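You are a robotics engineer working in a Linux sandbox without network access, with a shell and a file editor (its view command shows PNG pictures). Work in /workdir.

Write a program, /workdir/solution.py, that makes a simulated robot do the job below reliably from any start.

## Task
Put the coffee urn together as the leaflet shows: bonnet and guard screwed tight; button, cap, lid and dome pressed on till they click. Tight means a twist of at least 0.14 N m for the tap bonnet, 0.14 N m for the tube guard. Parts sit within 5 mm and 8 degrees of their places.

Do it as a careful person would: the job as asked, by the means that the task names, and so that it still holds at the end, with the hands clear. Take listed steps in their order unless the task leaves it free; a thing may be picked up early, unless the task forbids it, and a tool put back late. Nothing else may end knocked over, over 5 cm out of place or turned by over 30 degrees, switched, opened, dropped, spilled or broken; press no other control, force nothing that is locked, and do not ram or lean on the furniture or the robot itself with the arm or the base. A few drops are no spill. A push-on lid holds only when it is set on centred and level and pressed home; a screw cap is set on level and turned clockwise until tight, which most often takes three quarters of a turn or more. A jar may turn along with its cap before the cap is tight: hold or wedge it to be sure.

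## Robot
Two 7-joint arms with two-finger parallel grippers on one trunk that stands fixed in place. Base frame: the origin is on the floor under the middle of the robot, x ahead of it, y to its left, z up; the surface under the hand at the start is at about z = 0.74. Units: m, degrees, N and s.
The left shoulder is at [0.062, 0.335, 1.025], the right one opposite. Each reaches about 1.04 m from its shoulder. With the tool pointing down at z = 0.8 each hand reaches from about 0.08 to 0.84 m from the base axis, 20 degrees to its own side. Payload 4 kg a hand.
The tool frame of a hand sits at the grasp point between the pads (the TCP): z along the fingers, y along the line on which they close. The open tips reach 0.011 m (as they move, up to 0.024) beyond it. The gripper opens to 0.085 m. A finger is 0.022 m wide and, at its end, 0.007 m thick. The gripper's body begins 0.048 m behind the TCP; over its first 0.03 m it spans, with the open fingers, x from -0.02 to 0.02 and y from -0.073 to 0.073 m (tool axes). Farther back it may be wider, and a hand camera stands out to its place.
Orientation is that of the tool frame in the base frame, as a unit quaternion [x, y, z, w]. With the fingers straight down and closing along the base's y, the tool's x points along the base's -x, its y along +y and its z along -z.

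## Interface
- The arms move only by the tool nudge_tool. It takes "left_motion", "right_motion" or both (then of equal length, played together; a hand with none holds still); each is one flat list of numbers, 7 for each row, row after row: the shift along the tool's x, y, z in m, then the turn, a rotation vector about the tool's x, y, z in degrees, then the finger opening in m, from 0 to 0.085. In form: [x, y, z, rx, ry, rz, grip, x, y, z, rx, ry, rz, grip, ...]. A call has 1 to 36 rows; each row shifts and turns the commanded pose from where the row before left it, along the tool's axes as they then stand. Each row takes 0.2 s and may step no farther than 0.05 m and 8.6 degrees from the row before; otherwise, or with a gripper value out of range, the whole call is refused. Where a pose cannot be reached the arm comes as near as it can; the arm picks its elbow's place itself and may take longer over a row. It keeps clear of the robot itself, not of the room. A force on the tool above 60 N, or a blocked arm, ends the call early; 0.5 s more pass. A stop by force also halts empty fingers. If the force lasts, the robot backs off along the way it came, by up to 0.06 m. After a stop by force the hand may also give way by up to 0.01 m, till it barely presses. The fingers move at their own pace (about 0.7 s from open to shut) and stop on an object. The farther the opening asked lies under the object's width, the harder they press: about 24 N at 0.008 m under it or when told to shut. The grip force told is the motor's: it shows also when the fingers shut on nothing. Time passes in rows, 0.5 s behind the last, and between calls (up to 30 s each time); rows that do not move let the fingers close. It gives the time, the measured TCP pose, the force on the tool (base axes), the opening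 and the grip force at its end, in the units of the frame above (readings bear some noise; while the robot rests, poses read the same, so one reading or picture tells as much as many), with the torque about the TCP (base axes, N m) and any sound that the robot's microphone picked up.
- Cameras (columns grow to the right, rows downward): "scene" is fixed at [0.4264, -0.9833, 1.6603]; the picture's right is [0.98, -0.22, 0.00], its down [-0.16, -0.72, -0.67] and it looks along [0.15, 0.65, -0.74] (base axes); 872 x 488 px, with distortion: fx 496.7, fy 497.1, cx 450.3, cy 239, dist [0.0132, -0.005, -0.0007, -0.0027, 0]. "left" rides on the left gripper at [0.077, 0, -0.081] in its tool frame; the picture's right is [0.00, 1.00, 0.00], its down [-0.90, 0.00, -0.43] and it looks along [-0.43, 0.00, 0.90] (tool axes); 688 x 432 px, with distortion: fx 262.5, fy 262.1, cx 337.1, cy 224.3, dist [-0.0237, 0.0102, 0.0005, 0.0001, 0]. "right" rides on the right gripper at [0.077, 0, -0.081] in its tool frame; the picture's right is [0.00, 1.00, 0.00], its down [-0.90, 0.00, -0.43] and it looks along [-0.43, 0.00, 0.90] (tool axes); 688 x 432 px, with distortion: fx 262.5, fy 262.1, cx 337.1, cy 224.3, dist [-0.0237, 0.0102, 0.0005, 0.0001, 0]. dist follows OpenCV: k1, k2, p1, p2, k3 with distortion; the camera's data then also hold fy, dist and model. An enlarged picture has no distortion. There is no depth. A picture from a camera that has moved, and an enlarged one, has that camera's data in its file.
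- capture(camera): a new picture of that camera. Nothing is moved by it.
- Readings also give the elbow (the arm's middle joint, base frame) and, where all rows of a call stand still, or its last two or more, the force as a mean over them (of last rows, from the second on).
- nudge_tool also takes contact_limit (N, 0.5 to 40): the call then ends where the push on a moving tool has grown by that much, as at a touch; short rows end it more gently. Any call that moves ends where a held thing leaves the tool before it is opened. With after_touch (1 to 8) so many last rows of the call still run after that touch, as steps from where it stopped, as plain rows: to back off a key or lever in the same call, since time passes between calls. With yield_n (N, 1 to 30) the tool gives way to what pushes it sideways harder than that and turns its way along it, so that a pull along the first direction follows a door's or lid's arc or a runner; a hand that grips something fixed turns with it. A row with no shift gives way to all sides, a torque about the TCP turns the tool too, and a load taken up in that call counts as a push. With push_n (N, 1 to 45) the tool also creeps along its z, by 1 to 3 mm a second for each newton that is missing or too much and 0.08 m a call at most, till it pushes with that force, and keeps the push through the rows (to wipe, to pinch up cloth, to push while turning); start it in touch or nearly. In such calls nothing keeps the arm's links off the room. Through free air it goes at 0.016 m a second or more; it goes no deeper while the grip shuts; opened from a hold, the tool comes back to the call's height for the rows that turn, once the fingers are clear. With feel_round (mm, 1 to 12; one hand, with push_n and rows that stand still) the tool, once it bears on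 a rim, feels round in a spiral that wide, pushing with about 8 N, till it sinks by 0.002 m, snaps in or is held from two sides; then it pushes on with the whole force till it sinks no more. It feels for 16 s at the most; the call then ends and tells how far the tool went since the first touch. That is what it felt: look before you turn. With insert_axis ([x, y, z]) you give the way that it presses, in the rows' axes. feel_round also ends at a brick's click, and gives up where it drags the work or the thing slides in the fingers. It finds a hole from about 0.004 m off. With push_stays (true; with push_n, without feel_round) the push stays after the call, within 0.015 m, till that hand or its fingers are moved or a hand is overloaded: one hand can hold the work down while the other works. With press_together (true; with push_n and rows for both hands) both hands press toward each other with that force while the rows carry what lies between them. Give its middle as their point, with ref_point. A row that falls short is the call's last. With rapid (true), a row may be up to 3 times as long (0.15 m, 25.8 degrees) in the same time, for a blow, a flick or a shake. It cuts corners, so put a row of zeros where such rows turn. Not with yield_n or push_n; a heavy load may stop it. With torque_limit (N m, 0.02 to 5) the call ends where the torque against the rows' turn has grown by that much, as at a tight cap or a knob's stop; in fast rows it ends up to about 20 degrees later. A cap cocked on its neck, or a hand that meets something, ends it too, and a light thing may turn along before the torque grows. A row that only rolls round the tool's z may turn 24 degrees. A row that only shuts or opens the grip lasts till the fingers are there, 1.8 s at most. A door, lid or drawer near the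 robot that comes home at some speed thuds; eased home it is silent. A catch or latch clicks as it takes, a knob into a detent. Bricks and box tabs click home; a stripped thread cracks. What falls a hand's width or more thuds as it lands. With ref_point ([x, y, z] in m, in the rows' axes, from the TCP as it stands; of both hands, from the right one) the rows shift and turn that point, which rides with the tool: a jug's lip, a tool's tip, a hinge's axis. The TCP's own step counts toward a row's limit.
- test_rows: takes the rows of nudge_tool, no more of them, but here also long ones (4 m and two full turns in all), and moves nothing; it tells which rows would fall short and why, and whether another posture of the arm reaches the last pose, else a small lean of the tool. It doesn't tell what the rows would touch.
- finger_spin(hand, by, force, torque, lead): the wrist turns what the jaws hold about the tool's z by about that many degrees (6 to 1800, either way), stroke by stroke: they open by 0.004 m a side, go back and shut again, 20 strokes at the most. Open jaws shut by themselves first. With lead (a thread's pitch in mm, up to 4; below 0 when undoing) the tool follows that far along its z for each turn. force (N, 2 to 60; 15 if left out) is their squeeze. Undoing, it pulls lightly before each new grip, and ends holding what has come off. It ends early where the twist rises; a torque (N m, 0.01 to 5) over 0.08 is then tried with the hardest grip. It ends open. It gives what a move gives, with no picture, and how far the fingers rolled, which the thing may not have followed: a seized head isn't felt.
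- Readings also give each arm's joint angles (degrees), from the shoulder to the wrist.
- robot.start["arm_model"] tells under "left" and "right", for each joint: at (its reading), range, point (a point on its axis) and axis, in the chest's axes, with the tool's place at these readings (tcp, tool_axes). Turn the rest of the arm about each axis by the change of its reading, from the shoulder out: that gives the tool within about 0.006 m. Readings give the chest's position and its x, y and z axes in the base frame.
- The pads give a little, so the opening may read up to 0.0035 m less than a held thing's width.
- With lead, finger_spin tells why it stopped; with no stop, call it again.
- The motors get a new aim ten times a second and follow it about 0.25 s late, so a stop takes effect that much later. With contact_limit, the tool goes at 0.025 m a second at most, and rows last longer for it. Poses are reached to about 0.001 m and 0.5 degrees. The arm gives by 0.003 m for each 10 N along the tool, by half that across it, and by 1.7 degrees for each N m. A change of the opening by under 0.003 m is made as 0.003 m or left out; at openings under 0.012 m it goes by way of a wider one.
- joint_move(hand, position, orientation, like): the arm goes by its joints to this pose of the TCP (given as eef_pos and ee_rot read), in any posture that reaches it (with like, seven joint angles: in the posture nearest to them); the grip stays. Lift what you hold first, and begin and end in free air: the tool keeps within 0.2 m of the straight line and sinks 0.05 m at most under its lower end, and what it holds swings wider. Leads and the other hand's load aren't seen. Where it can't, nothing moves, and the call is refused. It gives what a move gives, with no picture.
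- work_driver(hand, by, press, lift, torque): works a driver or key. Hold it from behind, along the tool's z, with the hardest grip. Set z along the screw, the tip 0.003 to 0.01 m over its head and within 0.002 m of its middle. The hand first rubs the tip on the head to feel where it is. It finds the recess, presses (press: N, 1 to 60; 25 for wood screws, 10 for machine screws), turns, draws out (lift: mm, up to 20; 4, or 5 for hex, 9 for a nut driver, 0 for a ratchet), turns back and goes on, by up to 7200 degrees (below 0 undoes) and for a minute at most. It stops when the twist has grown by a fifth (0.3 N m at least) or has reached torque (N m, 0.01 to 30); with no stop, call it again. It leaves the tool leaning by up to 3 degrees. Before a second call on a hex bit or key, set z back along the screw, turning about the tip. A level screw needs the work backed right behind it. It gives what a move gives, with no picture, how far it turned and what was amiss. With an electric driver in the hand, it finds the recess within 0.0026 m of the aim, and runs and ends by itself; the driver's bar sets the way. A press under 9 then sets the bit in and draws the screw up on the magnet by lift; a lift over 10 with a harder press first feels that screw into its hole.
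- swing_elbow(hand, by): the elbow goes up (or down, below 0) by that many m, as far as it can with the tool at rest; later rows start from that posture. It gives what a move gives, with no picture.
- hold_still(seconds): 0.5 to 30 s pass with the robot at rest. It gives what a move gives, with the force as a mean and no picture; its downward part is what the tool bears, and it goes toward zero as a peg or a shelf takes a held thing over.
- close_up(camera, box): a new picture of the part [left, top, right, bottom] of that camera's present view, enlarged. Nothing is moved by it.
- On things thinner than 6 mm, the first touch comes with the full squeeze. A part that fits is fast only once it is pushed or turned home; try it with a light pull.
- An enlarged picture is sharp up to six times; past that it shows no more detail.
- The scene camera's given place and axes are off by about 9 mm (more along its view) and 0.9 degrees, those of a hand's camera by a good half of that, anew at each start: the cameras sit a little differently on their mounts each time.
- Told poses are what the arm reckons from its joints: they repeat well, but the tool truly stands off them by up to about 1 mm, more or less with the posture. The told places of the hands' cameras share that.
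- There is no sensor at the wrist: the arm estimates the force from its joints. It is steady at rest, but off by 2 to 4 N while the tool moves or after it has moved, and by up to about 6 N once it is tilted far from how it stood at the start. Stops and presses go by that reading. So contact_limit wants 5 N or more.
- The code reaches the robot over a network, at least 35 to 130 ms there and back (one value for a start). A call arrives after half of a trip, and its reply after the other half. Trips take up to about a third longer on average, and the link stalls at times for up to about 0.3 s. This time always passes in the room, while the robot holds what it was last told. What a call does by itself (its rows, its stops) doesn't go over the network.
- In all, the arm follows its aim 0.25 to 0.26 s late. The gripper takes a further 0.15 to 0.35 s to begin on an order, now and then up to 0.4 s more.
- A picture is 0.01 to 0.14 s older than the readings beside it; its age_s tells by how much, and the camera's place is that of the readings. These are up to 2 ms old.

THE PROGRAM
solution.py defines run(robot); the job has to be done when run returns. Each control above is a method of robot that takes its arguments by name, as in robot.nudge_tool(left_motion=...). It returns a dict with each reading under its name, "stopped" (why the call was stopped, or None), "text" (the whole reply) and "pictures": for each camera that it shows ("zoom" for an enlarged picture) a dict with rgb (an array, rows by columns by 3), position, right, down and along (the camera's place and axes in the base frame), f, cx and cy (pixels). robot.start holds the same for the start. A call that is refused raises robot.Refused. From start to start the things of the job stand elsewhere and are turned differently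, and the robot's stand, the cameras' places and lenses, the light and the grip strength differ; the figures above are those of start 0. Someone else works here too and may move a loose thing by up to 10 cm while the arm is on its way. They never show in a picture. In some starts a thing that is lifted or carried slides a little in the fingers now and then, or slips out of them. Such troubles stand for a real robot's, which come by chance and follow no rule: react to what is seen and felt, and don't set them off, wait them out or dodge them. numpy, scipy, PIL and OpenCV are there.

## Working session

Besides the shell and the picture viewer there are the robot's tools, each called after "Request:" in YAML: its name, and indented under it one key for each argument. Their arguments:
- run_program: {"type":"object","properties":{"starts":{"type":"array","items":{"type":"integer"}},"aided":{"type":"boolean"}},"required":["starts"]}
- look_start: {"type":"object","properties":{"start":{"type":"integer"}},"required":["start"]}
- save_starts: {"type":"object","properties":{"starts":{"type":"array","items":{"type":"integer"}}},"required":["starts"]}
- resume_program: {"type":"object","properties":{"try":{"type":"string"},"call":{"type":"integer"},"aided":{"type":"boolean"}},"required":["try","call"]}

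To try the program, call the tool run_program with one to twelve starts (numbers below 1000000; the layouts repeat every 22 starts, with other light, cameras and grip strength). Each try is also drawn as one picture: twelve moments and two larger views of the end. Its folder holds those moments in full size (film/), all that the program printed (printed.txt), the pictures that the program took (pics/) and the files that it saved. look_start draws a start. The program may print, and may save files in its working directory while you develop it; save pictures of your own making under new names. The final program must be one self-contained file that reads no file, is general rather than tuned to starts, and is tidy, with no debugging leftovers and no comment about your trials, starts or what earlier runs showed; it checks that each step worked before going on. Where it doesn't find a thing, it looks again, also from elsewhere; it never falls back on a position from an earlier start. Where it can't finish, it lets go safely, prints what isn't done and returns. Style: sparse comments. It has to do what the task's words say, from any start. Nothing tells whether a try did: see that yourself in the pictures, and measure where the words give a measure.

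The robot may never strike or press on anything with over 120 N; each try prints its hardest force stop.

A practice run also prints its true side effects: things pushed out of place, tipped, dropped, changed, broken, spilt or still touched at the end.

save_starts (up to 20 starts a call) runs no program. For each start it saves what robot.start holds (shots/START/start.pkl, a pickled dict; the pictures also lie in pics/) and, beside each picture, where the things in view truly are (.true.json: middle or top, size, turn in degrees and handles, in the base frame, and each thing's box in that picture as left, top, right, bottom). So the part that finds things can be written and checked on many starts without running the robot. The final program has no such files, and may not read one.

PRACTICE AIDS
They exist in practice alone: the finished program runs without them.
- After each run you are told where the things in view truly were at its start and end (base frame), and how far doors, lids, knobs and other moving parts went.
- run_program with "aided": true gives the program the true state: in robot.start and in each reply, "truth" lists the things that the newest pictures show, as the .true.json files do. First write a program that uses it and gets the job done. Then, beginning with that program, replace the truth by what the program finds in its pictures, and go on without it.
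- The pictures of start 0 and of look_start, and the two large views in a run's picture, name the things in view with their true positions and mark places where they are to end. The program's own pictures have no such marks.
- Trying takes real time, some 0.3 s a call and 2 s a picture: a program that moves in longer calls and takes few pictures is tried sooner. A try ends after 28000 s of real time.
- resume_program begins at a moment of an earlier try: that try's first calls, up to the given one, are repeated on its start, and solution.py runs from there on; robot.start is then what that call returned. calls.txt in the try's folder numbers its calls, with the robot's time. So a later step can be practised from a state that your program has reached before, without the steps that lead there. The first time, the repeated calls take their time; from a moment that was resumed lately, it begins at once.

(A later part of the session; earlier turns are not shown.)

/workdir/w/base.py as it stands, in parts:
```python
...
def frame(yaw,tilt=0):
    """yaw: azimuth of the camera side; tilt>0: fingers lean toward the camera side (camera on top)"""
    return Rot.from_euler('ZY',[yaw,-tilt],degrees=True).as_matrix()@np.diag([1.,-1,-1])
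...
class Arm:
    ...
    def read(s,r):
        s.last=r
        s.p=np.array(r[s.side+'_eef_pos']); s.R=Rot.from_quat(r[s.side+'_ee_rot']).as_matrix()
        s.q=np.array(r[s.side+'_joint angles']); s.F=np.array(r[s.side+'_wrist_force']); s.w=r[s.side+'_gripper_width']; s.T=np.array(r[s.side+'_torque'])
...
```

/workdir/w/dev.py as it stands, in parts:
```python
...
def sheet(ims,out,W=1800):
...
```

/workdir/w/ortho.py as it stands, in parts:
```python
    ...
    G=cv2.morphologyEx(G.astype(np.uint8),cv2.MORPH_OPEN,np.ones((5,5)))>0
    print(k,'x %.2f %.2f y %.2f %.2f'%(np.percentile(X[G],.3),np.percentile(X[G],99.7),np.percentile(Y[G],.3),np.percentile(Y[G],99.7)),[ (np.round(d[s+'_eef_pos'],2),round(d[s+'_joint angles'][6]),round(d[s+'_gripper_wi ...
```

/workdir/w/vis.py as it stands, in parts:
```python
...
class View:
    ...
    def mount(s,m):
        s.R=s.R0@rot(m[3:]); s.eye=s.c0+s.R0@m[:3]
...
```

```bash
mkdir -p /workdir/src; cd /workdir/src; cat > a_geometry.py <<'E'
"""Puts the coffee urn together in the leaflet's order, guided by the two hand cameras.

A hand pose is [x, y, z, yaw, tilt]: yaw is the bearing of the hand's camera side, and a
positive tilt leans the fingers toward that side. Profiles and heights over the table are in mm.
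"""
from functools import cached_property, lru_cache
from itertools import product

import cv2
import numpy as np
from scipy.sparse.csgraph import dijkstra
from scipy.spatial.transform import Rotation

MM = 0.001
TABLE = 0.74
UP = np.array([0.0, 0.0, 1.0])
FINGERTIP = 0.0235
UPPER_ARM, FOREARM, WRIST = 0.4208, 0.3143, 0.3095


class Setback(Exception):
    """A step went wrong in a way that a fresh attempt may mend."""


# ---------------------------------------------------------------- geometry

def norm(v):
    return np.sqrt((v * v).sum(-1))


def unit(v):
    return v / np.maximum(norm(v), 1e-12)[..., None]


def wrap(degrees):
    return (degrees + 180) % 360 - 180


def heading(degrees):
    a = np.radians(degrees)
    return np.stack([np.cos(a), np.sin(a), 0 * a], -1)


def bearing(v):
    return np.degrees(np.arctan2(v[..., 1], v[..., 0]))


def turn(vector):
    return cv2.Rodrigues(np.asarray(vector, float))[0]


def leaning(yaw, lean):
    """The unit vector that leans from the vertical toward a bearing."""
    return heading(yaw) * np.sin(np.radians(lean)) + UP * np.cos(np.radians(lean))


def axes_along(axis):
    return turn(heading(bearing(axis) + 90) * np.arccos(np.clip(axis[2], -1, 1)))


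def frames(poses):
    """The tool's axes, as columns, for hand poses."""
    ahead, tilt = heading(poses[..., 3]), np.radians(poses[..., 4:])
    x, z = ahead * np.cos(tilt) + UP * np.sin(tilt), ahead * np.sin(tilt) - UP * np.cos(tilt)
    return np.stack([x, np.cross(z, x), z], -1)


def shifted(pose, by):
    return pose + np.r_[by, 0, 0]


def between(a, b, step, angle):
    """Evenly spaced poses after a, up to b."""
    count = int(max(norm(b[:3] - a[:3]) / step, norm(b[3:] - a[3:]) / angle)) + 1
    return a + (b - a) * (np.arange(count)[:, None] + 1) / count


def grid(*ranges):
    return np.stack(np.meshgrid(*ranges, indexing='ij'), -1).reshape(-1, len(ranges))


class Shape:
    """A solid of revolution; its (radius, height) profile runs with the material on its left."""
    CELL, PAD = 0.0005, 0.04

    def __init__(self, profile, colour='steel'):
        self.profile, self.colour = np.array(profile, float) * MM, colour
        self.radius, self.height = self.profile.max(0)
        self.sides = np.diff(self.profile, axis=0)
        self.normals = unit(self.sides)[:, ::-1] * [1, -1]
        size = np.int32(np.array([self.height + 2 * self.PAD, self.radius + self.PAD]) / self.CELL)
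        outside = np.ones(size, np.uint8)
        cv2.fillPoly(outside, [np.int32(np.round((self.profile + [0, self.PAD]) / self.CELL))], 0)
        self.field = cv2.distanceTransform(outside, cv2.DIST_L2, 5) * self.CELL

    def distance(self, points):
        rows = np.clip((points[..., 2] + self.PAD) / self.CELL + 0.5, 0, self.field.shape[0] - 1)
        columns = np.minimum(norm(points[..., :2]) / self.CELL + 0.5, self.field.shape[1] - 1)
        return self.field[rows.astype(int), columns.astype(int)]

    def surface(self, count):
        """Points spread evenly over the outer faces, with their normals."""
        share = (np.arange(12) + 0.5) / 12
        spots = (self.profile[:-1, None] + self.sides[:, None] * share[:, None]).reshape(-1, 2)
        area = np.cumsum(spots[:, 0] * np.repeat(norm(self.sides) * (self.normals[:, 0] > -0.5), 12))
        chosen = np.searchsorted(area, (np.arange(count) + 0.5) / count * area[-1])
        out, normals = heading(np.arange(count) * 137.508), self.normals[chosen // 12]
        return out * spots[chosen, :1] + UP * spots[chosen, 1:], out * normals[:, :1] + UP * normals[:, 1:]

    def halo(self, gap):
        """Points just outside the convex hull, with their normals."""
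        normals = np.array([leaning(a + 11 * (b % 2), b) for a, b in grid(range(0, 360, 22), range(15, 180, 25))])
        reach = np.c_[norm(normals[:, :2]), normals[:, 2]] @ self.profile.T
        corner = self.profile[(reach + np.random.default_rng(0).uniform(0, 3 * MM, reach.shape)).argmax(1)]
        return heading(bearing(normals)) * corner[:, :1] + UP * corner[:, 1:] + normals * gap, normals

    def hides(self, points, eye):
        """Whether the solid lies between each point and the eye."""
        ray = unit(eye - points)
        rise = np.where(np.abs(ray[:, 2:]) < 1e-3, 1e-3, ray[:, 2:])
        (r, z), (dr, dz) = self.profile[:-1].T, self.sides.T
        t, dt = (z - points[:, 2:]) / rise, dz / rise
        x, y = points[:, :1] + t * ray[:, :1], points[:, 1:2] + t * ray[:, 1:2]
        dx, dy = dt * ray[:, :1], dt * ray[:, 1:2]
        a, b, c = dx * dx + dy * dy - dr * dr + 1e-18, x * dx + y * dy - r * dr, x * x + y * y - r * r
        square = b * b - a * c
        hit = False
        for sign in (-1, 1):
            u = (sign * np.sqrt(np.maximum(square, 0)) - b) / a
            hit = hit | ((square > 0) & (u >= 0) & (u <= 1) & (t + u * dt > 0))
        return hit.any(1)

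    def outline(self, eye, step):
        """Points and tangents of the creases and silhouettes that the eye sees."""
        found = []
        for (r, z), below, above in zip(self.profile[1:-1], self.normals, self.normals[1:]):
            out = heading(np.linspace(0, 360, int(np.clip(2 * np.pi * r / step, 12, 160)), endpoint=False))
            points = out * r + UP * z
            first, second = (((eye - points) * (out * n[0] + UP * n[1])).sum(1) > 0 for n in (below, above))
            keep = first != second if below @ above > 0.8 else first | second
            n = unit(below + above)
            found.append(np.c_[points, -out[:, 1], out[:, 0], out[:, 2], out * n[0] + UP * n[1]][keep])
        for (r, z), side, n in zip(self.profile, self.sides, self.normals):
            graze = (r * n[0] - (eye[2] - z) * n[1]) / (norm(eye[:2]) * n[0] + 1e-12)
            count = int(norm(side) / step)
            if n[0] > 0.2 and abs(graze) < 1 and count:
                share = (np.arange(count)[:, None] + 0.5) / count
                for out in heading(bearing(eye) + np.degrees(np.arccos(graze)) * np.array([-1, 1])):
                    along = out * side[0] + UP * side[1]
                    found.append(np.c_[out * r + UP * z + share * along,
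                                       np.tile(np.r_[unit(along), out * n[0] + UP * n[1]], (count, 1))])
        found = np.vstack(found)
        found = found[~self.hides(found[:, :3] + found[:, 6:] * 1e-4, eye)]
        return found[:, :3], found[:, 3:6]

    def rest(self, lean):
        """The height of the base over the table when the axis leans by this much."""
        lean = np.radians(lean)
        return (self.profile[:, 0] * np.sin(lean) - self.profile[:, 1] * np.cos(lean)).max()


class Thing:
    def __init__(self, shape, base=None, axis=UP):
        self.shape, self.base, self.axis = shape, base, axis

    @property
    def centre(self):
        return self.base + self.axis * self.shape.height / 2

    @property
    def extent(self):
        return np.hypot(self.shape.radius, self.shape.height / 2)

    @property
    def lean(self):
        return np.degrees(np.arccos(np.clip(self.axis[2], -1, 1)))

    def local(self, points):
        return (points - self.base) @ axes_along(self.axis)

    def distance(self, points):
        return self.shape.distance(self.local(points))

    def hides(self, points, eye):
        return self.shape.hides(self.local(points), self.local(eye))

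    def hull(self):
        return self.base + self.shape.halo(0)[0] @ axes_along(self.axis).T

    def outline(self, eye, step):
        points, tangents = self.shape.outline(self.local(eye), step)
        axes = axes_along(self.axis)
        return self.base + points @ axes.T, tangents @ axes.T

    def copy(self):
        return Thing(self.shape, self.base.copy(), self.axis.copy())


class Leaflet:
    """A card that leans back from its foot; ahead points from the foot to behind it."""
    WIDTH, DEPTH, HEIGHT, SLOPE = 0.42, 0.195, 0.265, 0.577

    def __init__(self, foot, yaw):
        self.foot, self.axes = foot, turn(UP * np.radians(yaw))

    def distance(self, points):
        ahead, side, up = np.moveaxis((points - self.foot) @ self.axes, -1, 0)
        front = (up * self.SLOPE - ahead) / np.hypot(1, self.SLOPE)
        return np.maximum.reduce([front, np.abs(side) - self.WIDTH / 2, ahead - self.DEPTH, up - self.HEIGHT])

    def hull(self):
        section = [(0, 0), (self.DEPTH, 0), (self.HEIGHT * self.SLOPE, self.HEIGHT)]
        corners = np.array([(a, side * self.WIDTH / 2, up) for a, up in section for side in (-1, 1)])
        return self.foot + corners @ self.axes.T


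def hand_boxes(opening):
    """The gripper as boxes (low corner, high corner) in the tool frame."""
    inner = opening / 2 / MM
    back = np.interp(opening, [0.03, 0.05, 0.085], [0, 2, 12.5])
    wide = np.interp(opening, [0.03, 0.085], [65, 73])
    finger = [(11, inner, inner + 8, 17 - back, 23.5 - back), (11, inner, inner + 13, -15 - back, 17 - back),
              (14, inner, inner + 22, -27 - back, -15 - back)]
    for near, far in ((-27, -38), (-38, -49), (-49, -62)):
        finger.append((19, inner, min(wide, np.interp(-far + 2 * back, [25, 70], [inner + 22, wide])), far, near))
    boxes = [((-x, min(s * a, s * b), low), (x, max(s * a, s * b), high))
             for x, a, b, low, high in finger for s in (-1, 1)]
    boxes += [((-20, -30, -62), (20, 30, -48)), ((-22, -wide, -100), (22, wide, -62)),
              ((-38, -38, -140), (38, 38, -85)), ((38, -16, -115), (98, 16, -80)),
              ((-54, -18, -118), (-38, 18, -80)), ((-46, -46, -170), (80, 46, -140)),
              ((-44, -44, -360), (44, 44, -170))]
    return np.array(boxes) * MM


@lru_cache(None)
def hand_points(opening):
    points = []
    for low, high in hand_boxes(opening):
        step = np.interp(-high[2], [0.02, 0.06, 0.17], [0.008, 0.016, 0.035])
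        box = grid(*(np.linspace(a, b, int((b - a) / step) + 2) for a, b in zip(low, high)))
        points.append(box[(np.isclose(box, low) | np.isclose(box, high)).any(1)])
    return np.vstack(points)


E
cat > b_parts.py <<'E'
# ---------------------------------------------------------------- the urn and its parts

BODY = Shape([(0, 0), (77, 0), (71, 55), (70, 55), (70, 202), (71, 202), (71, 205), (68, 205), (68, 50), (0, 50)])
TAP = Shape([(0, 47), (6, 47), (11.5, 68), (11.5, 104), (8.5, 104), (8.5, 78), (0, 78)])
SOCKET = Shape([(0, 72), (12.5, 72), (12.5, 96), (8, 96), (8, 108), (5.5, 108), (5.5, 96), (0, 96)], 'gold')
PIPE = Shape([(0, 0), (9, 0), (9, 92), (0, 92)])
HANDLE = Shape([(0, 150), (26, 150), (26, 176), (0, 176)], 'black')
HOLDER = Shape([(0, 0), (34, 0), (34, 22), (0, 22)], 'wood')
PARKED_HAND = Shape([(0, 0), (75, 0), (100, 90), (100, 200), (60, 200), (60, 400), (0, 400)])
SITES = {'well': 0.0, 'socket': 0.112, 'tap': 0.172}


class Part(Thing):
    """width and hold: the grip's width and the fingertips' height on the part.

    clear, meet and seat: the height of its bottom where it clears the work, engages and is home.
    """

    def __init__(self, name, colour, profile, width, hold, site, clear, meet, seat, finish='set'):
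        super().__init__(Shape(profile, colour))
        self.name, self.site, self.finish = name, site, finish
        self.width, self.hold = width * MM, hold * MM
        self.clear, self.meet, self.seat = (TABLE + z * MM for z in (clear, meet, seat))
        self.fitted = False


def parts_list():
    return [
        Part('plunger', 'steel', [(0, 0), (6.8, 0), (8, 2), (8, 20), (3.5, 20), (3.5, 48), (2.3, 50), (0, 50)],
             7, 30, 'tap', 104, 104, 78),
        Part('bonnet', 'black', [(4.2, 15), (4.2, 9), (11.9, 9), (11.9, 0), (15.6, 0), (16.3, 0.6), (16.3, 14.3),
                                 (15.7, 15), (4.2, 15), (4.2, 14)], 32.6, 3, 'tap', 128, 119, 95.5, 'screw'),
        Part('button', 'red', [(0, 10), (3.9, 10), (3.9, 0), (10.4, 0), (11, 0.6), (11, 10), (12, 12), (12, 16),
                               (8, 19), (0, 19)], 24, 5, 'tap', 128, 128, 118, 'press'),
        Part('sight tube', 'blue', [(0, 0), (3.8, 0), (5, 1.5), (5, 84.5), (4.5, 85), (0, 85)],
             10, 63, 'socket', 108, 108, 96),
        Part('guard', 'steel', [(8.6, 88), (8.6, 0), (13, 0), (13, 18), (11, 18), (11, 88), (8.6, 88), (8.6, 87)],
             22, 72, 'socket', 181, 108, 96, 'screw'),
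        Part('cap', 'gold', [(0, 8), (11.5, 8), (11.5, 0), (14.1, 0), (14.7, 0.6), (14.6, 12), (11, 15), (0, 15)],
             29.2, 3, 'socket', 184, 184, 176, 'press'),
        Part('stem', 'steel', [(0, 0), (18.3, 0), (20, 2), (20, 6.7), (4, 15.2), (4, 49), (9, 49), (9, 52), (4, 52),
                               (4, 125.7), (2.5, 128), (0, 128)], 8, 108, 'well', 205, 68, 56),
        Part('sleeve', 'gold', [(4.6, 20), (4.6, 0), (8.3, 0), (8.85, 0.6), (8.85, 19.4), (8.3, 20), (4.6, 20),
                                (4.6, 19)], 18, 8, 'well', 205, 184, 108),
        Part('basket', 'steel', [(4.5, 40), (4.5, 0), (56, 0), (58, 2), (58, 40), (56.7, 40), (56.7, 3), (8, 3),
                                 (8, 40), (4.5, 40), (4.5, 39)], 16, 22, 'well', 205, 184, 128),
        Part('spreader', 'steel', [(4.5, 19), (4.5, 0), (58, 0), (58, 3), (9.5, 3), (9.5, 19), (4.5, 19), (4.5, 18)],
             19.3, 6, 'well', 205, 184, 168),
        Part('lid', 'steel', [(0, 8), (64, 8), (64, 0), (66.5, 0), (68, 2), (68, 7), (73, 7), (73, 10), (50, 20),
                              (15, 25.3), (15, 40), (8.2, 40), (8.2, 30), (0, 30)],
             30, 28, 'well', 205, 205, 198, 'press'),
        Part('dome', 'orange', [(0, 0), (6.5, 0), (7.5, 1.5), (7.5, 8), (11.7, 8), (14, 12.3), (14, 22), (11, 28),
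                                (0, 28)], 28, 11, 'well', 238, 238, 230, 'press'),
    ]


E
cat > c_vision.py <<'E'
# ---------------------------------------------------------------- vision

# Centre and spread of log(R/G), log(B/G) and log(G), each relative to the table's.
COLOURS = {
    'table': [(0, 0, -0.2), (0.05, 0.07, 0.9)],
    'steel': [(0.18, 0.14, 0.2), (0.055, 0.15, 0.9)],
    'black': [(0.16, 0.14, -1.7), (0.14, 0.22, 1.0)],
    'paper': [(0.2, 0.04, 0.3), (0.07, 0.13, 0.7)],
    'red': [(1.2, 0.05, -0.7), (0.55, 0.25, 1.2)],
    'orange': [(0.58, -0.8, -0.1), (0.09, 0.45, 0.8)],
    'gold': [(0.36, -1.1, -0.4), (0.1, 0.6, 1.3)],
    'wood': [(0.37, -0.22, -0.2), (0.08, 0.14, 0.8)],
    'blue': [(-0.03, 0.2, 0), (0.07, 0.08, 0.7)],
}
SHADE = {name: index for index, name in enumerate(COLOURS)}


class View:
    """A picture from a hand's camera, or the prospect of one when rgb is None."""

    def __init__(self, arm, lens, position, axes, opening, rgb=None):
        self.arm, self.rgb, self.told = arm, rgb, (lens['position'], lens['axes'])
        self.f, self.middle, self.size = lens['f'], np.array([lens['cx'], lens['cy']]) - 0.5, lens['size']
        self.remount()
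        self.open = np.zeros(self.size[::-1], np.uint8)
        self.open[4:-4, 4:-4] = 1
        margin = 1.2 * MM if arm.calibrated else 7 * MM
        for low, high in hand_boxes(opening)[:14]:
            self.cover(position + grid(*zip(low - margin, high + margin)) @ axes.T)

    def remount(self):
        position, axes = self.told
        self.eye, self.axes = position + axes @ self.arm.mount[:3], axes @ turn(self.arm.mount[3:])

    def project(self, points):
        seen = (points - self.eye) @ self.axes
        return self.f * seen[..., :2] / np.maximum(seen[..., 2:], 0.005) + self.middle

    def cover(self, points):
        corners = np.int32(np.clip(self.project(points), -20000, 20000))
        cv2.fillConvexPoly(self.open, cv2.convexHull(corners), 0)

    def pixels(self, points):
        spots = np.clip(self.project(points) + 0.5, 0, np.array(self.size) - 1).astype(np.int32)
        return spots[..., 1], spots[..., 0]

    def scale(self, point):
        """Metres per pixel."""
        return max((point - self.eye) @ self.axes[:, 2], 0.03) / self.f

    @cached_property
    def shades(self):
        """For each of the colours, how well each pixel matches it."""
        light = np.log(cv2.GaussianBlur(self.rgb.astype(np.float32), (0, 0), 0.7) + 4)
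        hue = np.dstack([light[..., 0] - light[..., 1], light[..., 2] - light[..., 1], light[..., 1]])
        green = (hue[..., 0] < -0.05) & (hue[..., 1] < -0.1) & (hue[..., 2] > 4)
        hue -= np.median(hue[green], 0) if green.mean() > 0.02 else np.float32([-0.14, -0.23, 5])
        misfit = [np.abs((hue - np.float32(middle)) / np.float32(spread)).max(2) for middle, spread in COLOURS.values()]
        return np.exp(-2 * np.maximum(np.array(misfit) - 0.8, 0) ** 2).astype(np.float16)

    @cached_property
    def slopes(self):
        lab = cv2.cvtColor(self.rgb.astype(np.float32) / 255, cv2.COLOR_RGB2Lab) * np.float32([1, 1.5, 1.5])
        lab = cv2.GaussianBlur(lab, (0, 0), 0.9)
        return cv2.Sobel(lab, -1, 1, 0) / 8, cv2.Sobel(lab, -1, 0, 1) / 8

    @cached_property
    def grain(self):
        """The direction of edges, as doubled angles, whatever their strength."""
        x, y = self.slopes
        xx, xy, yy = (x * x).sum(2), (x * y).sum(2), (y * y).sum(2)
        return cv2.GaussianBlur(np.dstack([xx - yy, 2 * xy]) / (xx + yy + 2)[..., None], (0, 0), 1.3)

    def outline(self, things, others=(), spacing=5):
        """The visible edge points of things, their image normals, and the share that is visible."""
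        step = spacing * self.scale(things[0].centre)
        points, tangents, own = [], [], 0
        for thing in things:
            p, t = thing.outline(self.eye, step)
            keep = np.ones(len(p), bool)
            for other in things:
                if other is not thing:
                    keep &= ~other.hides(p + unit(self.eye - p) * MM, self.eye)
            points.append(p[keep])
            tangents.append(t[keep])
        points, tangents = np.vstack(points), np.vstack(tangents)
        keep = self.open[self.pixels(points)] > 0
        sight = unit(things[0].centre - self.eye)
        for other in others:
            if norm(np.cross(other.centre - self.eye, sight)) < other.extent + things[0].extent:
                keep &= ~other.hides(points + unit(self.eye - points) * MM, self.eye)
        points, tangents = points[keep], tangents[keep]
        along = unit(self.project(points + tangents * 1e-4) - self.project(points))
        return points, along[:, ::-1] * [1, -1], keep.mean()

    def edges(self, spots, normals, window):
        """The offset to the likeliest edge along each normal, in pixels, and its weight."""
        steps = np.arange(-window - 0.5, window + 0.6, 0.5)
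        line = np.float32(spots[:, None] + normals[:, None] * steps[:, None])
        x, y = (cv2.remap(s, line, None, cv2.INTER_CUBIC, borderMode=cv2.BORDER_REPLICATE) for s in self.slopes)
        nx, ny = normals[:, None, :1], normals[:, None, 1:]
        across, along = norm(x * nx + y * ny), norm(x * ny - y * nx)[:, 1:-1]
        before, peak, after = across[:, :-2], across[:, 1:-1], across[:, 2:]
        merit = (peak > before) * (peak >= after) * (peak > 2 * along) * (peak > 0.6) * peak / (peak + 3)
        best = np.arange(len(spots)), (merit * np.exp(-(steps[1:-1] / window) ** 2)).argmax(1)
        before, peak, after = before[best], peak[best], after[best]
        offset = steps[1:-1][best[1]] + 0.25 * (before - after) / np.minimum(before - 2 * peak + after, -1e-9)
        return np.where(merit[best] > 0, offset, 0), (merit[best] > 0) * peak / (peak + 1.5)

    def likely_shifts(self, points, normals, reach, count):
        """Image shifts, within reach, that lay an outline on edges of the right direction."""
        radius = max(2, int(reach / self.scale(points.mean(0))))
        steps = np.arange(-radius, radius + 1, 1 + radius // 35)
        shifts, thin = grid(steps, steps), slice(None, None, 1 + len(points) // 200)
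        nx, ny = normals[thin].T
        grain = cv2.remap(self.grain, np.float32(self.project(points[thin]) + shifts[:, None]), None, cv2.INTER_LINEAR)
        score = np.float32((grain[..., 0] * (nx * nx - ny * ny) + grain[..., 1] * 2 * nx * ny).mean(1))
        peaks = np.flatnonzero(score == cv2.dilate(score.reshape(len(steps), -1), np.ones((5, 5))).ravel())
        return shifts[peaks[np.argsort(-score[peaks])[:count]]]

    def pull(self, points, normals):
        """How far each point's image moves along its normal per metre that the point moves."""
        seen = (points - self.eye) @ self.axes
        inward = -(normals * seen[:, :2]).sum(1) / seen[:, 2]
        return np.c_[normals, inward] @ self.axes.T * self.f / seen[:, 2:]


def robust_solve(slopes, offsets, weights, drift, tolerance):
    """A step, in units of each unknown's prior spread, that outliers do not sway."""
    step, w = np.zeros(len(drift)), weights
    for _ in range(6):
        step = np.linalg.solve(slopes.T @ (slopes * w[:, None]) + np.eye(len(drift)), slopes.T @ (offsets * w) - drift)
        w = weights / (1 + ((offsets - slopes @ step) / tolerance) ** 2)
    return step


def fit(view, things, freedom, others=(), reach=0.0, pivot=None):
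    """Copies of things, moved together onto the picture's edges, and the quality of that fit.

    Each row of freedom is a shift and a turn about the pivot, as large as its expected spread.
    """
    freedom, pivot = np.array(freedom, float), things[0].centre if pivot is None else pivot
    points, normals, _ = view.outline(things, others)
    if len(points) < 12:
        return things, 0.0
    size = view.scale(things[0].centre)
    tolerance = 0.5 + 0.15 * MM / size

    def moved(amount):
        motion = amount @ freedom
        spin = turn(motion[3:])
        return [Thing(t.shape, pivot + motion[:3] + spin @ (t.base - pivot), spin @ t.axis) for t in things]

    def slopes(p, n):
        pull = view.pull(p, n)
        return np.c_[pull, np.cross(p - pivot, pull)] @ freedom.T

    starts = [np.zeros(len(freedom))]
    for shift in view.likely_shifts(points, normals, reach, 3) if reach else ():
        weights = np.full(len(points), 20 / len(points))
        starts.append(robust_solve(slopes(points, normals), normals @ shift, weights, starts[0], 10))
    best = things, 0.0
    for amount in starts:
        for window in (5, 4, 3, 2, 2):
            p, n, _ = view.outline(moved(amount), others)
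            if len(p) < max(12, len(points) / 3):
                break
            offsets, weights = view.edges(view.project(p), n, window)
            quality = (weights * np.exp(-(offsets / (1.5 * tolerance)) ** 2)).mean()
            weights = weights * 20 / len(p) / tolerance ** 2
            amount = amount + robust_solve(slopes(p, n), offsets, weights, amount, tolerance)
        else:
            if quality > best[1] + 0.01:
                best = moved(amount), quality
    return best


def calibrate(arms, views, things):
    """Adjusts the cameras' mounts and the things' places so that all views agree."""
    spread = np.r_[np.tile([4 * MM] * 3 + [0.008] * 3, len(arms)), [10 * MM] * 2 * len(things)]
    drift = np.zeros(len(spread))
    for window in (None, None, 3, 2.5, 2, 2):
        slopes, offsets, weights = [], [], []
        for view, (index, thing) in product(views, enumerate(things)):
            if not view.open[view.pixels(thing.centre)]:
                continue
            points, normals, share = view.outline([thing], spacing=3)
            if share < 0.7 or len(points) < 12:
                continue
            if window:
                offset, weight = view.edges(view.project(points), normals, window)
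            else:
                reach = 0.005 if drift.any() else 0.013
                offset, weight = normals @ view.likely_shifts(points, normals, reach, 1)[0], np.ones(len(points))
            pull, slope = view.pull(points, normals), np.zeros((len(points), len(spread)))
            camera, own = 6 * arms.index(view.arm), 6 * len(arms) + 2 * index
            slope[:, camera:camera + 3] = -pull @ view.axes
            slope[:, camera + 3:camera + 6] = -np.cross(points - view.eye, pull) @ view.axes
            slope[:, own:own + 2] = pull[:, :2]
            slopes.append(slope * spread)
            offsets.append(offset)
            weights.append(weight * 12 / len(points))
        step = robust_solve(np.vstack(slopes), np.concatenate(offsets), np.concatenate(weights), drift,
                            0.6 if window else 1.5)
        drift += step
        change = step * spread
        for arm, motion in zip(arms, change[:6 * len(arms)].reshape(-1, 6)):
            arm.mount, arm.calibrated = arm.mount + motion, True
        for thing, motion in zip(things, change[6 * len(arms):].reshape(-1, 2)):
            thing.base = thing.base + np.r_[motion, 0]
        for view in views:
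            view.remount()


def colour_match(views, points, colour):
    """The mean match to a colour of each set of points, over the views that show them."""
    total, count = 0, 3.0
    for view in views:
        rows, columns = view.pixels(points)
        shown = view.open[rows, columns]
        total = total + (view.shades[SHADE[colour], rows, columns] * shown).sum(-1, dtype=np.float32)
        count = count + shown.sum(-1)
    return total / count


def likeness(view, shape, axis, bases):
    """How much the picture looks like the shape, alone on the table, at each base; and if it is in view."""
    axes = axes_along(axis)
    toward = unit(view.eye - bases - axis * shape.height / 2)
    points, normals = (v @ axes.T for v in shape.surface(90))
    facing = toward @ normals.T
    weight = np.maximum(facing, 0)
    if shape.colour == 'steel':
        weight *= np.where(2 * facing * normals[:, 2] > toward[:, 2:], 1, 0.15)  # else it mirrors the table
    rows, columns = view.pixels(bases[:, None] + points)
    shown = weight * view.open[rows, columns]
    inside = (shown * view.shades[SHADE[shape.colour], rows, columns]).sum(1) / (shown.sum(1) + 1e-6)
    visible = shown.sum(1) > 0.7 * weight.sum(1)
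    points, normals = (v @ axes.T for v in shape.halo(2 * MM + 1.5 * view.scale(bases.mean(0))))
    rows, columns = view.pixels(bases[:, None] + points)
    shown = np.exp(-(toward @ normals.T / 0.25) ** 2) * view.open[rows, columns]
    around = np.maximum(view.shades[0, rows, columns], 0.4 * (1 - view.shades[SHADE[shape.colour], rows, columns]))
    return inside * ((shown * around).sum(1) / (shown.sum(1) + 1e-6)) ** 2, visible


def scan(views, shape, leans, area, slack, lift=0.0):
    """The best guesses at where the shape stands or lies in an area, as (score, thing)."""
    step = np.clip(shape.radius / 4, 3 * MM, 8 * MM)
    xs, ys = np.arange(area[0], area[1], step), np.arange(area[2], area[3], step)
    cells, guesses = np.c_[grid(xs, ys), np.zeros(len(xs) * len(ys))], []
    spread = np.ones((2 * int(slack / step + 0.5) + 1,) * 2, np.uint8)
    for lean in leans:
        anchor = shape.surface(60)[0][:, 2].mean()
        centres = cells + UP * (TABLE + lift + shape.rest(lean) + anchor * np.cos(np.radians(lean)))
        hint = sum(cv2.dilate(np.float32(colour_match([v], centres[:, None], shape.colour)).reshape(len(xs), -1),
                              np.ones((2 * int((slack + shape.radius / 2) / step) + 1,) * 2, np.uint8)) for v in views)
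        seeds = np.argsort(-hint.ravel())[:1500]
        seeds = seeds[hint.ravel()[seeds] > 0.1]
        for yaw in range(0, 360, 15 if shape.height > 0.04 else 30) if 0 < lean < 180 and len(seeds) else (0,):
            axis = leaning(yaw, lean)
            bases, total, count = centres - axis * anchor, np.zeros(len(cells)), np.full(len(cells), 0.7)
            for view in views:
                some = seeds[view.open[view.pixels(centres[seeds])] > 0]
                if len(some):
                    score, shown = np.zeros(len(cells), np.float32), np.zeros(len(cells), bool)
                    score[some], shown[some] = likeness(view, shape, axis, bases[some])
                    total += cv2.dilate((score * shown).reshape(len(xs), -1), spread).ravel() * shown + 0.1 * score
                    count += shown
            score = total / count
            for _ in range(4):
                best = score.argmax()
                guesses.append((score[best], Thing(shape, bases[best], axis)))
                score[norm(cells - cells[best]) < shape.radius + 0.015] = 0
    return sorted(guesses, key=lambda guess: -guess[0])


def find_table(views):
    """The table's top as (near, far, right, left)."""
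    xs, ys = np.arange(0.2, 1.3, 0.005), np.arange(-1.1, 0.9, 0.005)
    cells = np.c_[grid(xs, ys), np.full(len(xs) * len(ys), TABLE)]
    green = np.uint8(colour_match(views, cells[:, None], 'table') > 0.2).reshape(len(xs), -1)
    _, labels, sizes, _ = cv2.connectedComponentsWithStats(cv2.morphologyEx(green, cv2.MORPH_OPEN, np.ones((7, 7))))
    if len(sizes) < 2:
        raise Setback('the table is not in view')
    top = cells[labels.ravel() == 1 + sizes[1:, cv2.CC_STAT_AREA].argmax()]
    return np.percentile(top[:, :2], [0.5, 99.5], axis=0).T.ravel()


def find_urn(views, area):
    """The urn's foot and the bearing of its tap."""
    feet = grid(np.arange(area[0] + 0.06, area[1] - 0.06, 0.005), np.arange(area[2], area[3], 0.005), [TABLE])
    ring = heading(np.arange(0, 360, 15.0))
    inside = np.vstack([ring[::2] * 0.058 + UP * 0.205, ring[1::4] * 0.03 + UP * 0.205])
    feet = feet[np.argsort(colour_match(views, feet[:, None] + inside[::3], 'table'))[:4000]]
    score, count = 0, 1.0
    for view in views:
        rim = feet[:, None] + ring * 0.07 + UP * 0.205
        along = unit(view.project(rim + np.cross(UP, ring) * 1e-4) - view.project(rim))
        rows, columns = view.pixels(rim)
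        grain, shown = cv2.GaussianBlur(view.grain, (0, 0), 4)[rows, columns], view.open[rows, columns]
        match = grain[..., 0] * (along[..., 1] ** 2 - along[..., 0] ** 2) - grain[..., 1] * 2 * along.prod(-1)
        score, count = score + (match * shown).sum(1), count + shown.sum(1)
    score = score / (count + 20) * (colour_match(views, feet[:, None] + inside, 'black') + 0.1)
    foot = feet[score.argmax()]
    return foot, tap_bearing(views, foot), score.max()


def tap_bearing(views, foot):
    yaws = np.arange(0.0, 360)
    ahead, side = heading(yaws)[:, None], heading(yaws + 90)[:, None]
    pad = grid([-0.013, 0, 0.013], [-0.097, -0.085, 0.085, 0.097])
    handles = foot + ahead * pad[:, :1] + side * pad[:, 1:] + UP * 0.168
    socket = foot + ahead * SITES['socket'] + heading(np.arange(0, 360, 60.0)) * 0.005 + UP * 0.102
    pipe = foot + ahead * np.linspace(0.13, 0.18, 8)[:, None] + UP * 0.087
    return yaws[(colour_match(views, handles, 'black') + colour_match(views, socket, 'gold')
                 + colour_match(views, pipe, 'steel')).argmax()]


def find_leaflet(views, area):
    """The leaflet, from paper just inside its face's edges and table just outside them."""
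    across, up = np.linspace(-1, 1, 7) * (Leaflet.WIDTH / 2 - 0.012), np.linspace(0.01, 0.2, 5)
    face = np.array([(z * Leaflet.SLOPE, y, z) for y in across for z in up if z < 0.02 or abs(y) > 0.19])
    beside = np.array([(-0.012, y, 0) for y in across] + [(0.012, y, 0) for y in across[[0, -1]] * 1.12] * 2)
    best = 0, None
    feet = grid(np.arange(area[0] + 0.2, area[1], 0.012), np.arange(area[2], area[3], 0.012), [TABLE])
    feet = feet[colour_match(views, feet[:, None] + face[face[:, 1] == 0] + [0.02, 0, 0.035], 'paper') > 0.15]
    for yaw in range(-60, 61, 4) if len(feet) else ():
        axes = turn(UP * np.radians(yaw))
        score = (colour_match(views, feet[:, None] + face @ axes.T, 'paper')
                 * colour_match(views, feet[:, None] + beside @ axes.T, 'table'))
        if score.max() > best[0]:
            best = score.max(), Leaflet(feet[score.argmax()], yaw)
    return best


E
cat > /workdir/w/t_survey.py <<'E'
import sys,glob,pickle,time; sys.path.insert(0,'/workdir/w')
exec(''.join(open(f).read() for f in sorted(glob.glob('/workdir/src/[a-c]_*.py'))))
from dev import sheet
np.set_printoptions(precision=3,suppress=True,linewidth=170)
NAMES={'plunger':'tap plunger','bonnet':'tap bonnet','button':'tap button','sight tube':'sight tube','guard':'tube guard','cap':'guard cap','stem':'pump stem','sleeve':'spacer sleeve','basket':'coffee basket','spreader':'spreader plate','lid':'urn lid','dome':'lid dome'}
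class A:
    def __init__(s): s.mount=np.zeros(6); s.calibrated=False
def load(f):
    D=pickle.load(open(f,'rb')); T={}; arms={'left':A(),'right':A()}; V=[]
    for d in D:
        T.update({t['name']:t for t in d['truth']}); p=d['pic']
        K=np.array([[p['f'],0,p['cx']],[0,p['fy'],p['cy']],[0,0,1]]); K2=K.copy();K2[1,1]=p['f']
        rgb=cv2.undistort(p['rgb'],K,np.array(p['dist'],float),None,K2)
        lens=dict(position=np.array(p['position']),axes=Rotation.from_matrix(np.array([p['right'],p['down'],p['along']]).T).as_matrix(),f=p['f'],cx=p['cx'],cy=p['cy'],size=(688,432))
        V.append(View(arms[d['side']],lens,d['p'],d['R'],d['w'],rgb))
    return list(arms.values()),V,T
def paint(v,things,extra=(),s=1):
    im=cv2.resize(cv2.cvtColor(v.rgb,4),None,fx=s,fy=s); im[cv2.resize(v.open,None,fx=s,fy=s,interpolation=0)==0]//=2
    for t in things:
        for q in v.project(t.outline(v.eye,4*v.scale(t.centre))[0]): cv2.circle(im,tuple(np.int32(np.clip(((q+.5)*s-.5),-999,9999)*16)),10,(255,0,255),-1,16,4)
    for P in extra:
        for q in v.project(P): cv2.circle(im,tuple(np.int32(np.clip(q*s,-999,9999))),3,(0,0,255),-1)
    return im
if __name__=='__main__':
  for f in sys.argv[1:]:
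    arms,V,T=load(f); t0=time.time(); area=find_table(V); t1=time.time(); foot,yaw,sc=find_urn(V,area); t2=time.time(); ls,leaf=find_leaflet(V,area); t3=time.time()
    u=T['urn body']; e=heading(u['yaw']-90.); c=np.array(u['centre'])-0.053*e
    print(f,area,'urn err',(foot-c)[:2]*1000,wrap(yaw-u['yaw']+90),'%.3f leaf %.2f'%(sc,ls),leaf.foot,round(bearing(leaf.axes[:,0])),'t %.1f %.1f %.1f'%(t1-t0,t2-t1,t3-t2))
    body=Thing(BODY,foot)
    for v in V: v.cover(body.hull()); v.cover(leaf.hull())
    P=parts_list(); s=''
    for p in P:
        t0=time.time(); g=scan(V,p.shape,[91.6] if p.name=='guard' else [0],area,0.006,0.005*(p.name=='sight tube')); tc=np.array(T[NAMES[p.name]]['centre'])
        good=[x for x in g if norm(x[1].centre-tc)<0.02]; bad=[x for x in g if norm(x[1].centre-tc)>=0.02]
        s+=' %s %.2f/%.2f e%.0f t%.1f|'%(p.name[:5],good[0][0] if good else 0,bad[0][0],norm(good[0][1].centre-tc)*1000 if good else -1,time.time()-t0)
        p.base,p.axis=g[0][1].base,g[0][1].axis
    print(s); t0=time.time(); U=[p for p in P if p.name!='guard']; calibrate(arms,V,U)
    print('   cal t%.1f'%(time.time()-t0),[np.r_[a.mount[:3]*1000,np.degrees(a.mount[3:])].round(1) for a in arms],np.array([norm(p.centre-T[NAMES[p.name]]['centre'])*1000 for p in U]).round(1))
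  sheet([paint(v,P+[body,Thing(TAP,foot+heading(yaw)*.172)]+[Thing(HANDLE,foot+heading(yaw+s)*.08) for s in(-90,90)],[leaf.hull()])[:340] for v in V],'/workdir/w/m1.png',2100)
E
cd /workdir; python3 w/t_survey.py runs/011_*/survey.pkl
```

```text
runs/011_start0/survey.pkl [ 0.39  1.11 -0.89  0.5 ] urn err [280.71 680.54] 117.0 0.040 leaf 0.68 [ 0.806 -0.59   0.74 ] 4 t 3.1 0.9 1.1
 plung 0.62/0.48 e5 t0.4| bonne 0.00/0.57 e-1 t0.3| butto 0.59/0.11 e3 t0.3| sight 0.18/0.15 e4 t0.3| guard 0.50/0.52 e20 t6.1| cap 0.59/0.26 e6 t0.3| stem 0.57/0.45 e2 t0.2| sleev 0.41/0.30 e5 t0.3| baske 0.52/0.82 e11 t0.2| sprea 0.64/0.32 e6 t0.3| lid 0.57/0.69 e0 t0.2| dome 0.48/0.11 e2 t0.2|
   cal t2.9 [array([-0.7,  2.7,  9. , -0. ,  0.1,  0.2]), array([-2.6,  2.1, -5.8,  0.2, -0.1,  0.3])] [  0.6 220.6   1.3   1.6   1.    0.3   1.1 184.9   0.7 245.3   0.9]
runs/011_start1/survey.pkl [ 0.44   1.155 -0.745  0.65 ] urn err [151.395 707.541] -34.0 0.034 leaf 0.56 [ 0.88  -0.445  0.74 ] 4 t 3.0 0.7 0.9
 plung 0.00/0.48 e-1 t0.3| bonne 0.83/0.49 e3 t0.3| butto 0.65/0.16 e0 t0.3| sight 0.22/0.13 e3 t0.3| guard 0.87/0.54 e2 t5.3| cap 0.66/0.21 e9 t0.3| stem 0.72/0.42 e1 t0.3| sleev 0.36/0.41 e5 t0.4| baske 0.63/0.42 e7 t0.2| sprea 0.00/0.32 e-1 t0.2| lid 0.57/0.72 e5 t0.2| dome 0.52/0.13 e4 t0.2|
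   cal t1.2 [array([-2.4,  1.8,  8.1,  0.1,  0.3,  0.4]), array([-1.3,  0.9,  4.1,  0.3,  0.1, -0.3])] [469.5   1.3   1.3   1.2   1.5   1.3  70.    0.  248.4 251.    1.3]
runs/011_start13/survey.pkl [ 0.39   1.1   -0.835  0.54 ] urn err [193.797 711.195] 20.0 0.056 leaf 0.57 [ 0.758 -0.559  0.74 ] 0 t 3.3 0.7 1.6
 plung 0.00/0.50 e-1 t0.4| bonne 0.76/0.57 e1 t0.3| butto 0.49/0.10 e1 t0.4| sight 0.22/0.11 e2 t0.3| guard 0.00/0.51 e-1 t6.5| cap 0.56/0.28 e2 t0.4| stem 0.53/0.36 e3 t0.3| sleev 0.39/0.30 e5 t0.5| baske 0.60/0.38 e9 t0.2| sprea 0.29/0.31 e15 t0.2| lid 0.68/0.70 e6 t0.2| dome 0.44/0.14 e3 t0.2|
   cal t0.8 [array([-1.1,  1.1, -2.6,  0. ,  0.6, -0.2]), array([ 4.8, -0.6, -2.9,  0.6, -0. ,  0.4])] [212.8   0.7   0.5   0.7   0.6   0.9   0.5   1.3 204.8 274.    0.6]
runs/011_start14/survey.pkl [ 0.34   1.05  -0.845  0.54 ] urn err [372.85   30.968] -171.0 0.057 leaf 0.59 [1.044 0.079 0.74 ] 0 t 3.0 0.7 1.4
 plung 0.00/0.27 e-1 t0.3| bonne 0.00/0.63 e-1 t0.3| butto 0.59/0.12 e5 t0.3| sight 0.18/0.13 e4 t0.3| guard 0.00/0.54 e-1 t5.0| cap 0.54/0.32 e2 t0.3| stem 0.59/0.37 e5 t0.4| sleev 0.36/0.25 e1 t0.6| baske 0.00/0.50 e-1 t0.2| sprea 0.00/0.35 e-1 t0.2| lid 0.83/0.21 e0 t0.2| dome 0.44/0.09 e5 t0.2|
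   cal t0.5 [array([-3.3,  0.7, -3.2,  0.1,  0.4, -0.1]), array([ 2.5, -0.1,  1.8,  0.2, -0.1,  0.1])] [563.3 197.2   1.    0.6   0.7   0.3   0.1   2.7 318.6   1.5   2.1]
runs/011_start17/survey.pkl [ 0.39   1.1   -0.885  0.49 ] urn err [ 295.71 -127.54] -82.0 0.054 leaf 0.68 [ 0.806 -0.573  0.74 ] 8 t 2.9 0.7 1.0
 plung 0.00/0.24 e-1 t0.3| bonne 0.00/0.51 e-1 t0.3| butto 0.65/0.14 e3 t0.3| sight 0.24/0.13 e2 t0.3| guard 0.00/0.50 e-1 t6.1| cap 0.68/0.28 e4 t0.4| stem 0.00/0.37 e-1 t0.3| sleev 0.47/0.34 e1 t0.4| baske 0.56/0.81 e10 t0.2| sprea 0.52/0.36 e10 t0.2| lid 0.72/0.62 e7 t0.2| dome 0.51/0.10 e4 t0.2|
   cal t0.8 [array([-4.6,  0.8, -0.9, -0.5, -0. ,  0.3]), array([  0.5,   3.4, -11.6,  -0. ,   0. ,   0.2])] [779.3 220.1   1.1   0.6   1.1 474.8   0.2 281.    0.7   0.7   1.2]
runs/011_start19/survey.pkl [ 0.44   1.135 -0.845  0.535] urn err [444.71 565.46] 85.0 0.017 leaf 0.73 [ 0.916 -0.485  0.74 ] -8 t 2.8 0.7 0.8
 plung 0.00/0.47 e-1 t0.3| bonne 0.00/0.51 e-1 t0.4| butto 0.59/0.11 e2 t0.3| sight 0.24/0.13 e3 t0.3| guard 0.00/0.46 e-1 t4.7| cap 0.59/0.32 e3 t0.4| stem 0.53/0.39 e3 t0.2| sleev 0.47/0.29 e4 t0.4| baske 0.66/0.38 e8 t0.2| sprea 0.00/0.28 e-1 t0.2| lid 0.69/0.64 e4 t0.2| dome 0.39/0.10 e3 t0.2|
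   cal t1.0 [array([  2.6,  -4.3, -11.6,   0.1,  -0.1,   0.2]), array([-3.5, -2.4, -3.2,  0.2,  0. , -0.3])] [435.5 342.2   0.9   1.1   0.5   0.6   0.9   1.6 193.6   0.7   1.7]
runs/011_start5/survey.pkl [ 0.34   1.05  -0.74   0.645] urn err [257.871 618.697] 24.0 0.041 leaf 0.77 [ 0.816 -0.356  0.74 ] -4 t 3.0 0.7 1.1
 plung 0.43/0.47 e3 t0.4| bonne 0.00/0.64 e-1 t0.3| butto 0.45/0.18 e4 t0.3| sight 0.16/0.12 e5 t0.3| guard 0.51/0.61 e8 t5.3| cap 0.44/0.25 e1 t0.3| stem 0.69/0.43 e7 t0.2| sleev 0.29/0.31 e4 t0.3| baske 0.50/0.79 e4 t0.2| sprea 0.61/0.28 e2 t0.2| lid 0.00/0.66 e-1 t0.2| dome 0.43/0.10 e1 t0.2|
   cal t2.3 [array([ 1. , -1.6,  6.4,  0.1, -0.4, -0.3]), array([ 7.1, -1.1,  4.8,  0.3,  0.2, -0.3])] [104.8 162.4   1.8   1.4   0.8   0.5 341.2 198.8   1.4 238.3   1. ]
runs/011_start9/survey.pkl [ 0.34   1.055 -0.745  0.64 ] urn err [205.008 599.925] -149.0 0.040 leaf 0.76 [ 0.804 -0.361  0.74 ] -4 t 3.2 0.7 1.2
 plung 0.51/0.27 e0 t0.4| bonne 0.78/0.59 e4 t0.4| butto 0.69/0.13 e1 t0.3| sight 0.27/0.13 e5 t0.3| guard 0.00/0.60 e-1 t7.2| cap 0.63/0.35 e2 t0.3| stem 0.62/0.42 e2 t0.2| sleev 0.55/0.32 e3 t0.3| baske 0.61/0.84 e13 t0.2| sprea 0.75/0.33 e3 t0.2| lid 0.00/0.69 e-1 t0.2| dome 0.49/0.12 e3 t0.2|
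   cal t0.7 [array([ 1.5,  4.3, -5.4, -0.3, -0.1, -0. ]), array([-2.5,  0.6,  5.1, -0.3,  0.4,  0.2])] [  0.7   1.1   1.4   1.8   0.8   0.3   0.5 176.4   1.7 233.4   0.5]
```

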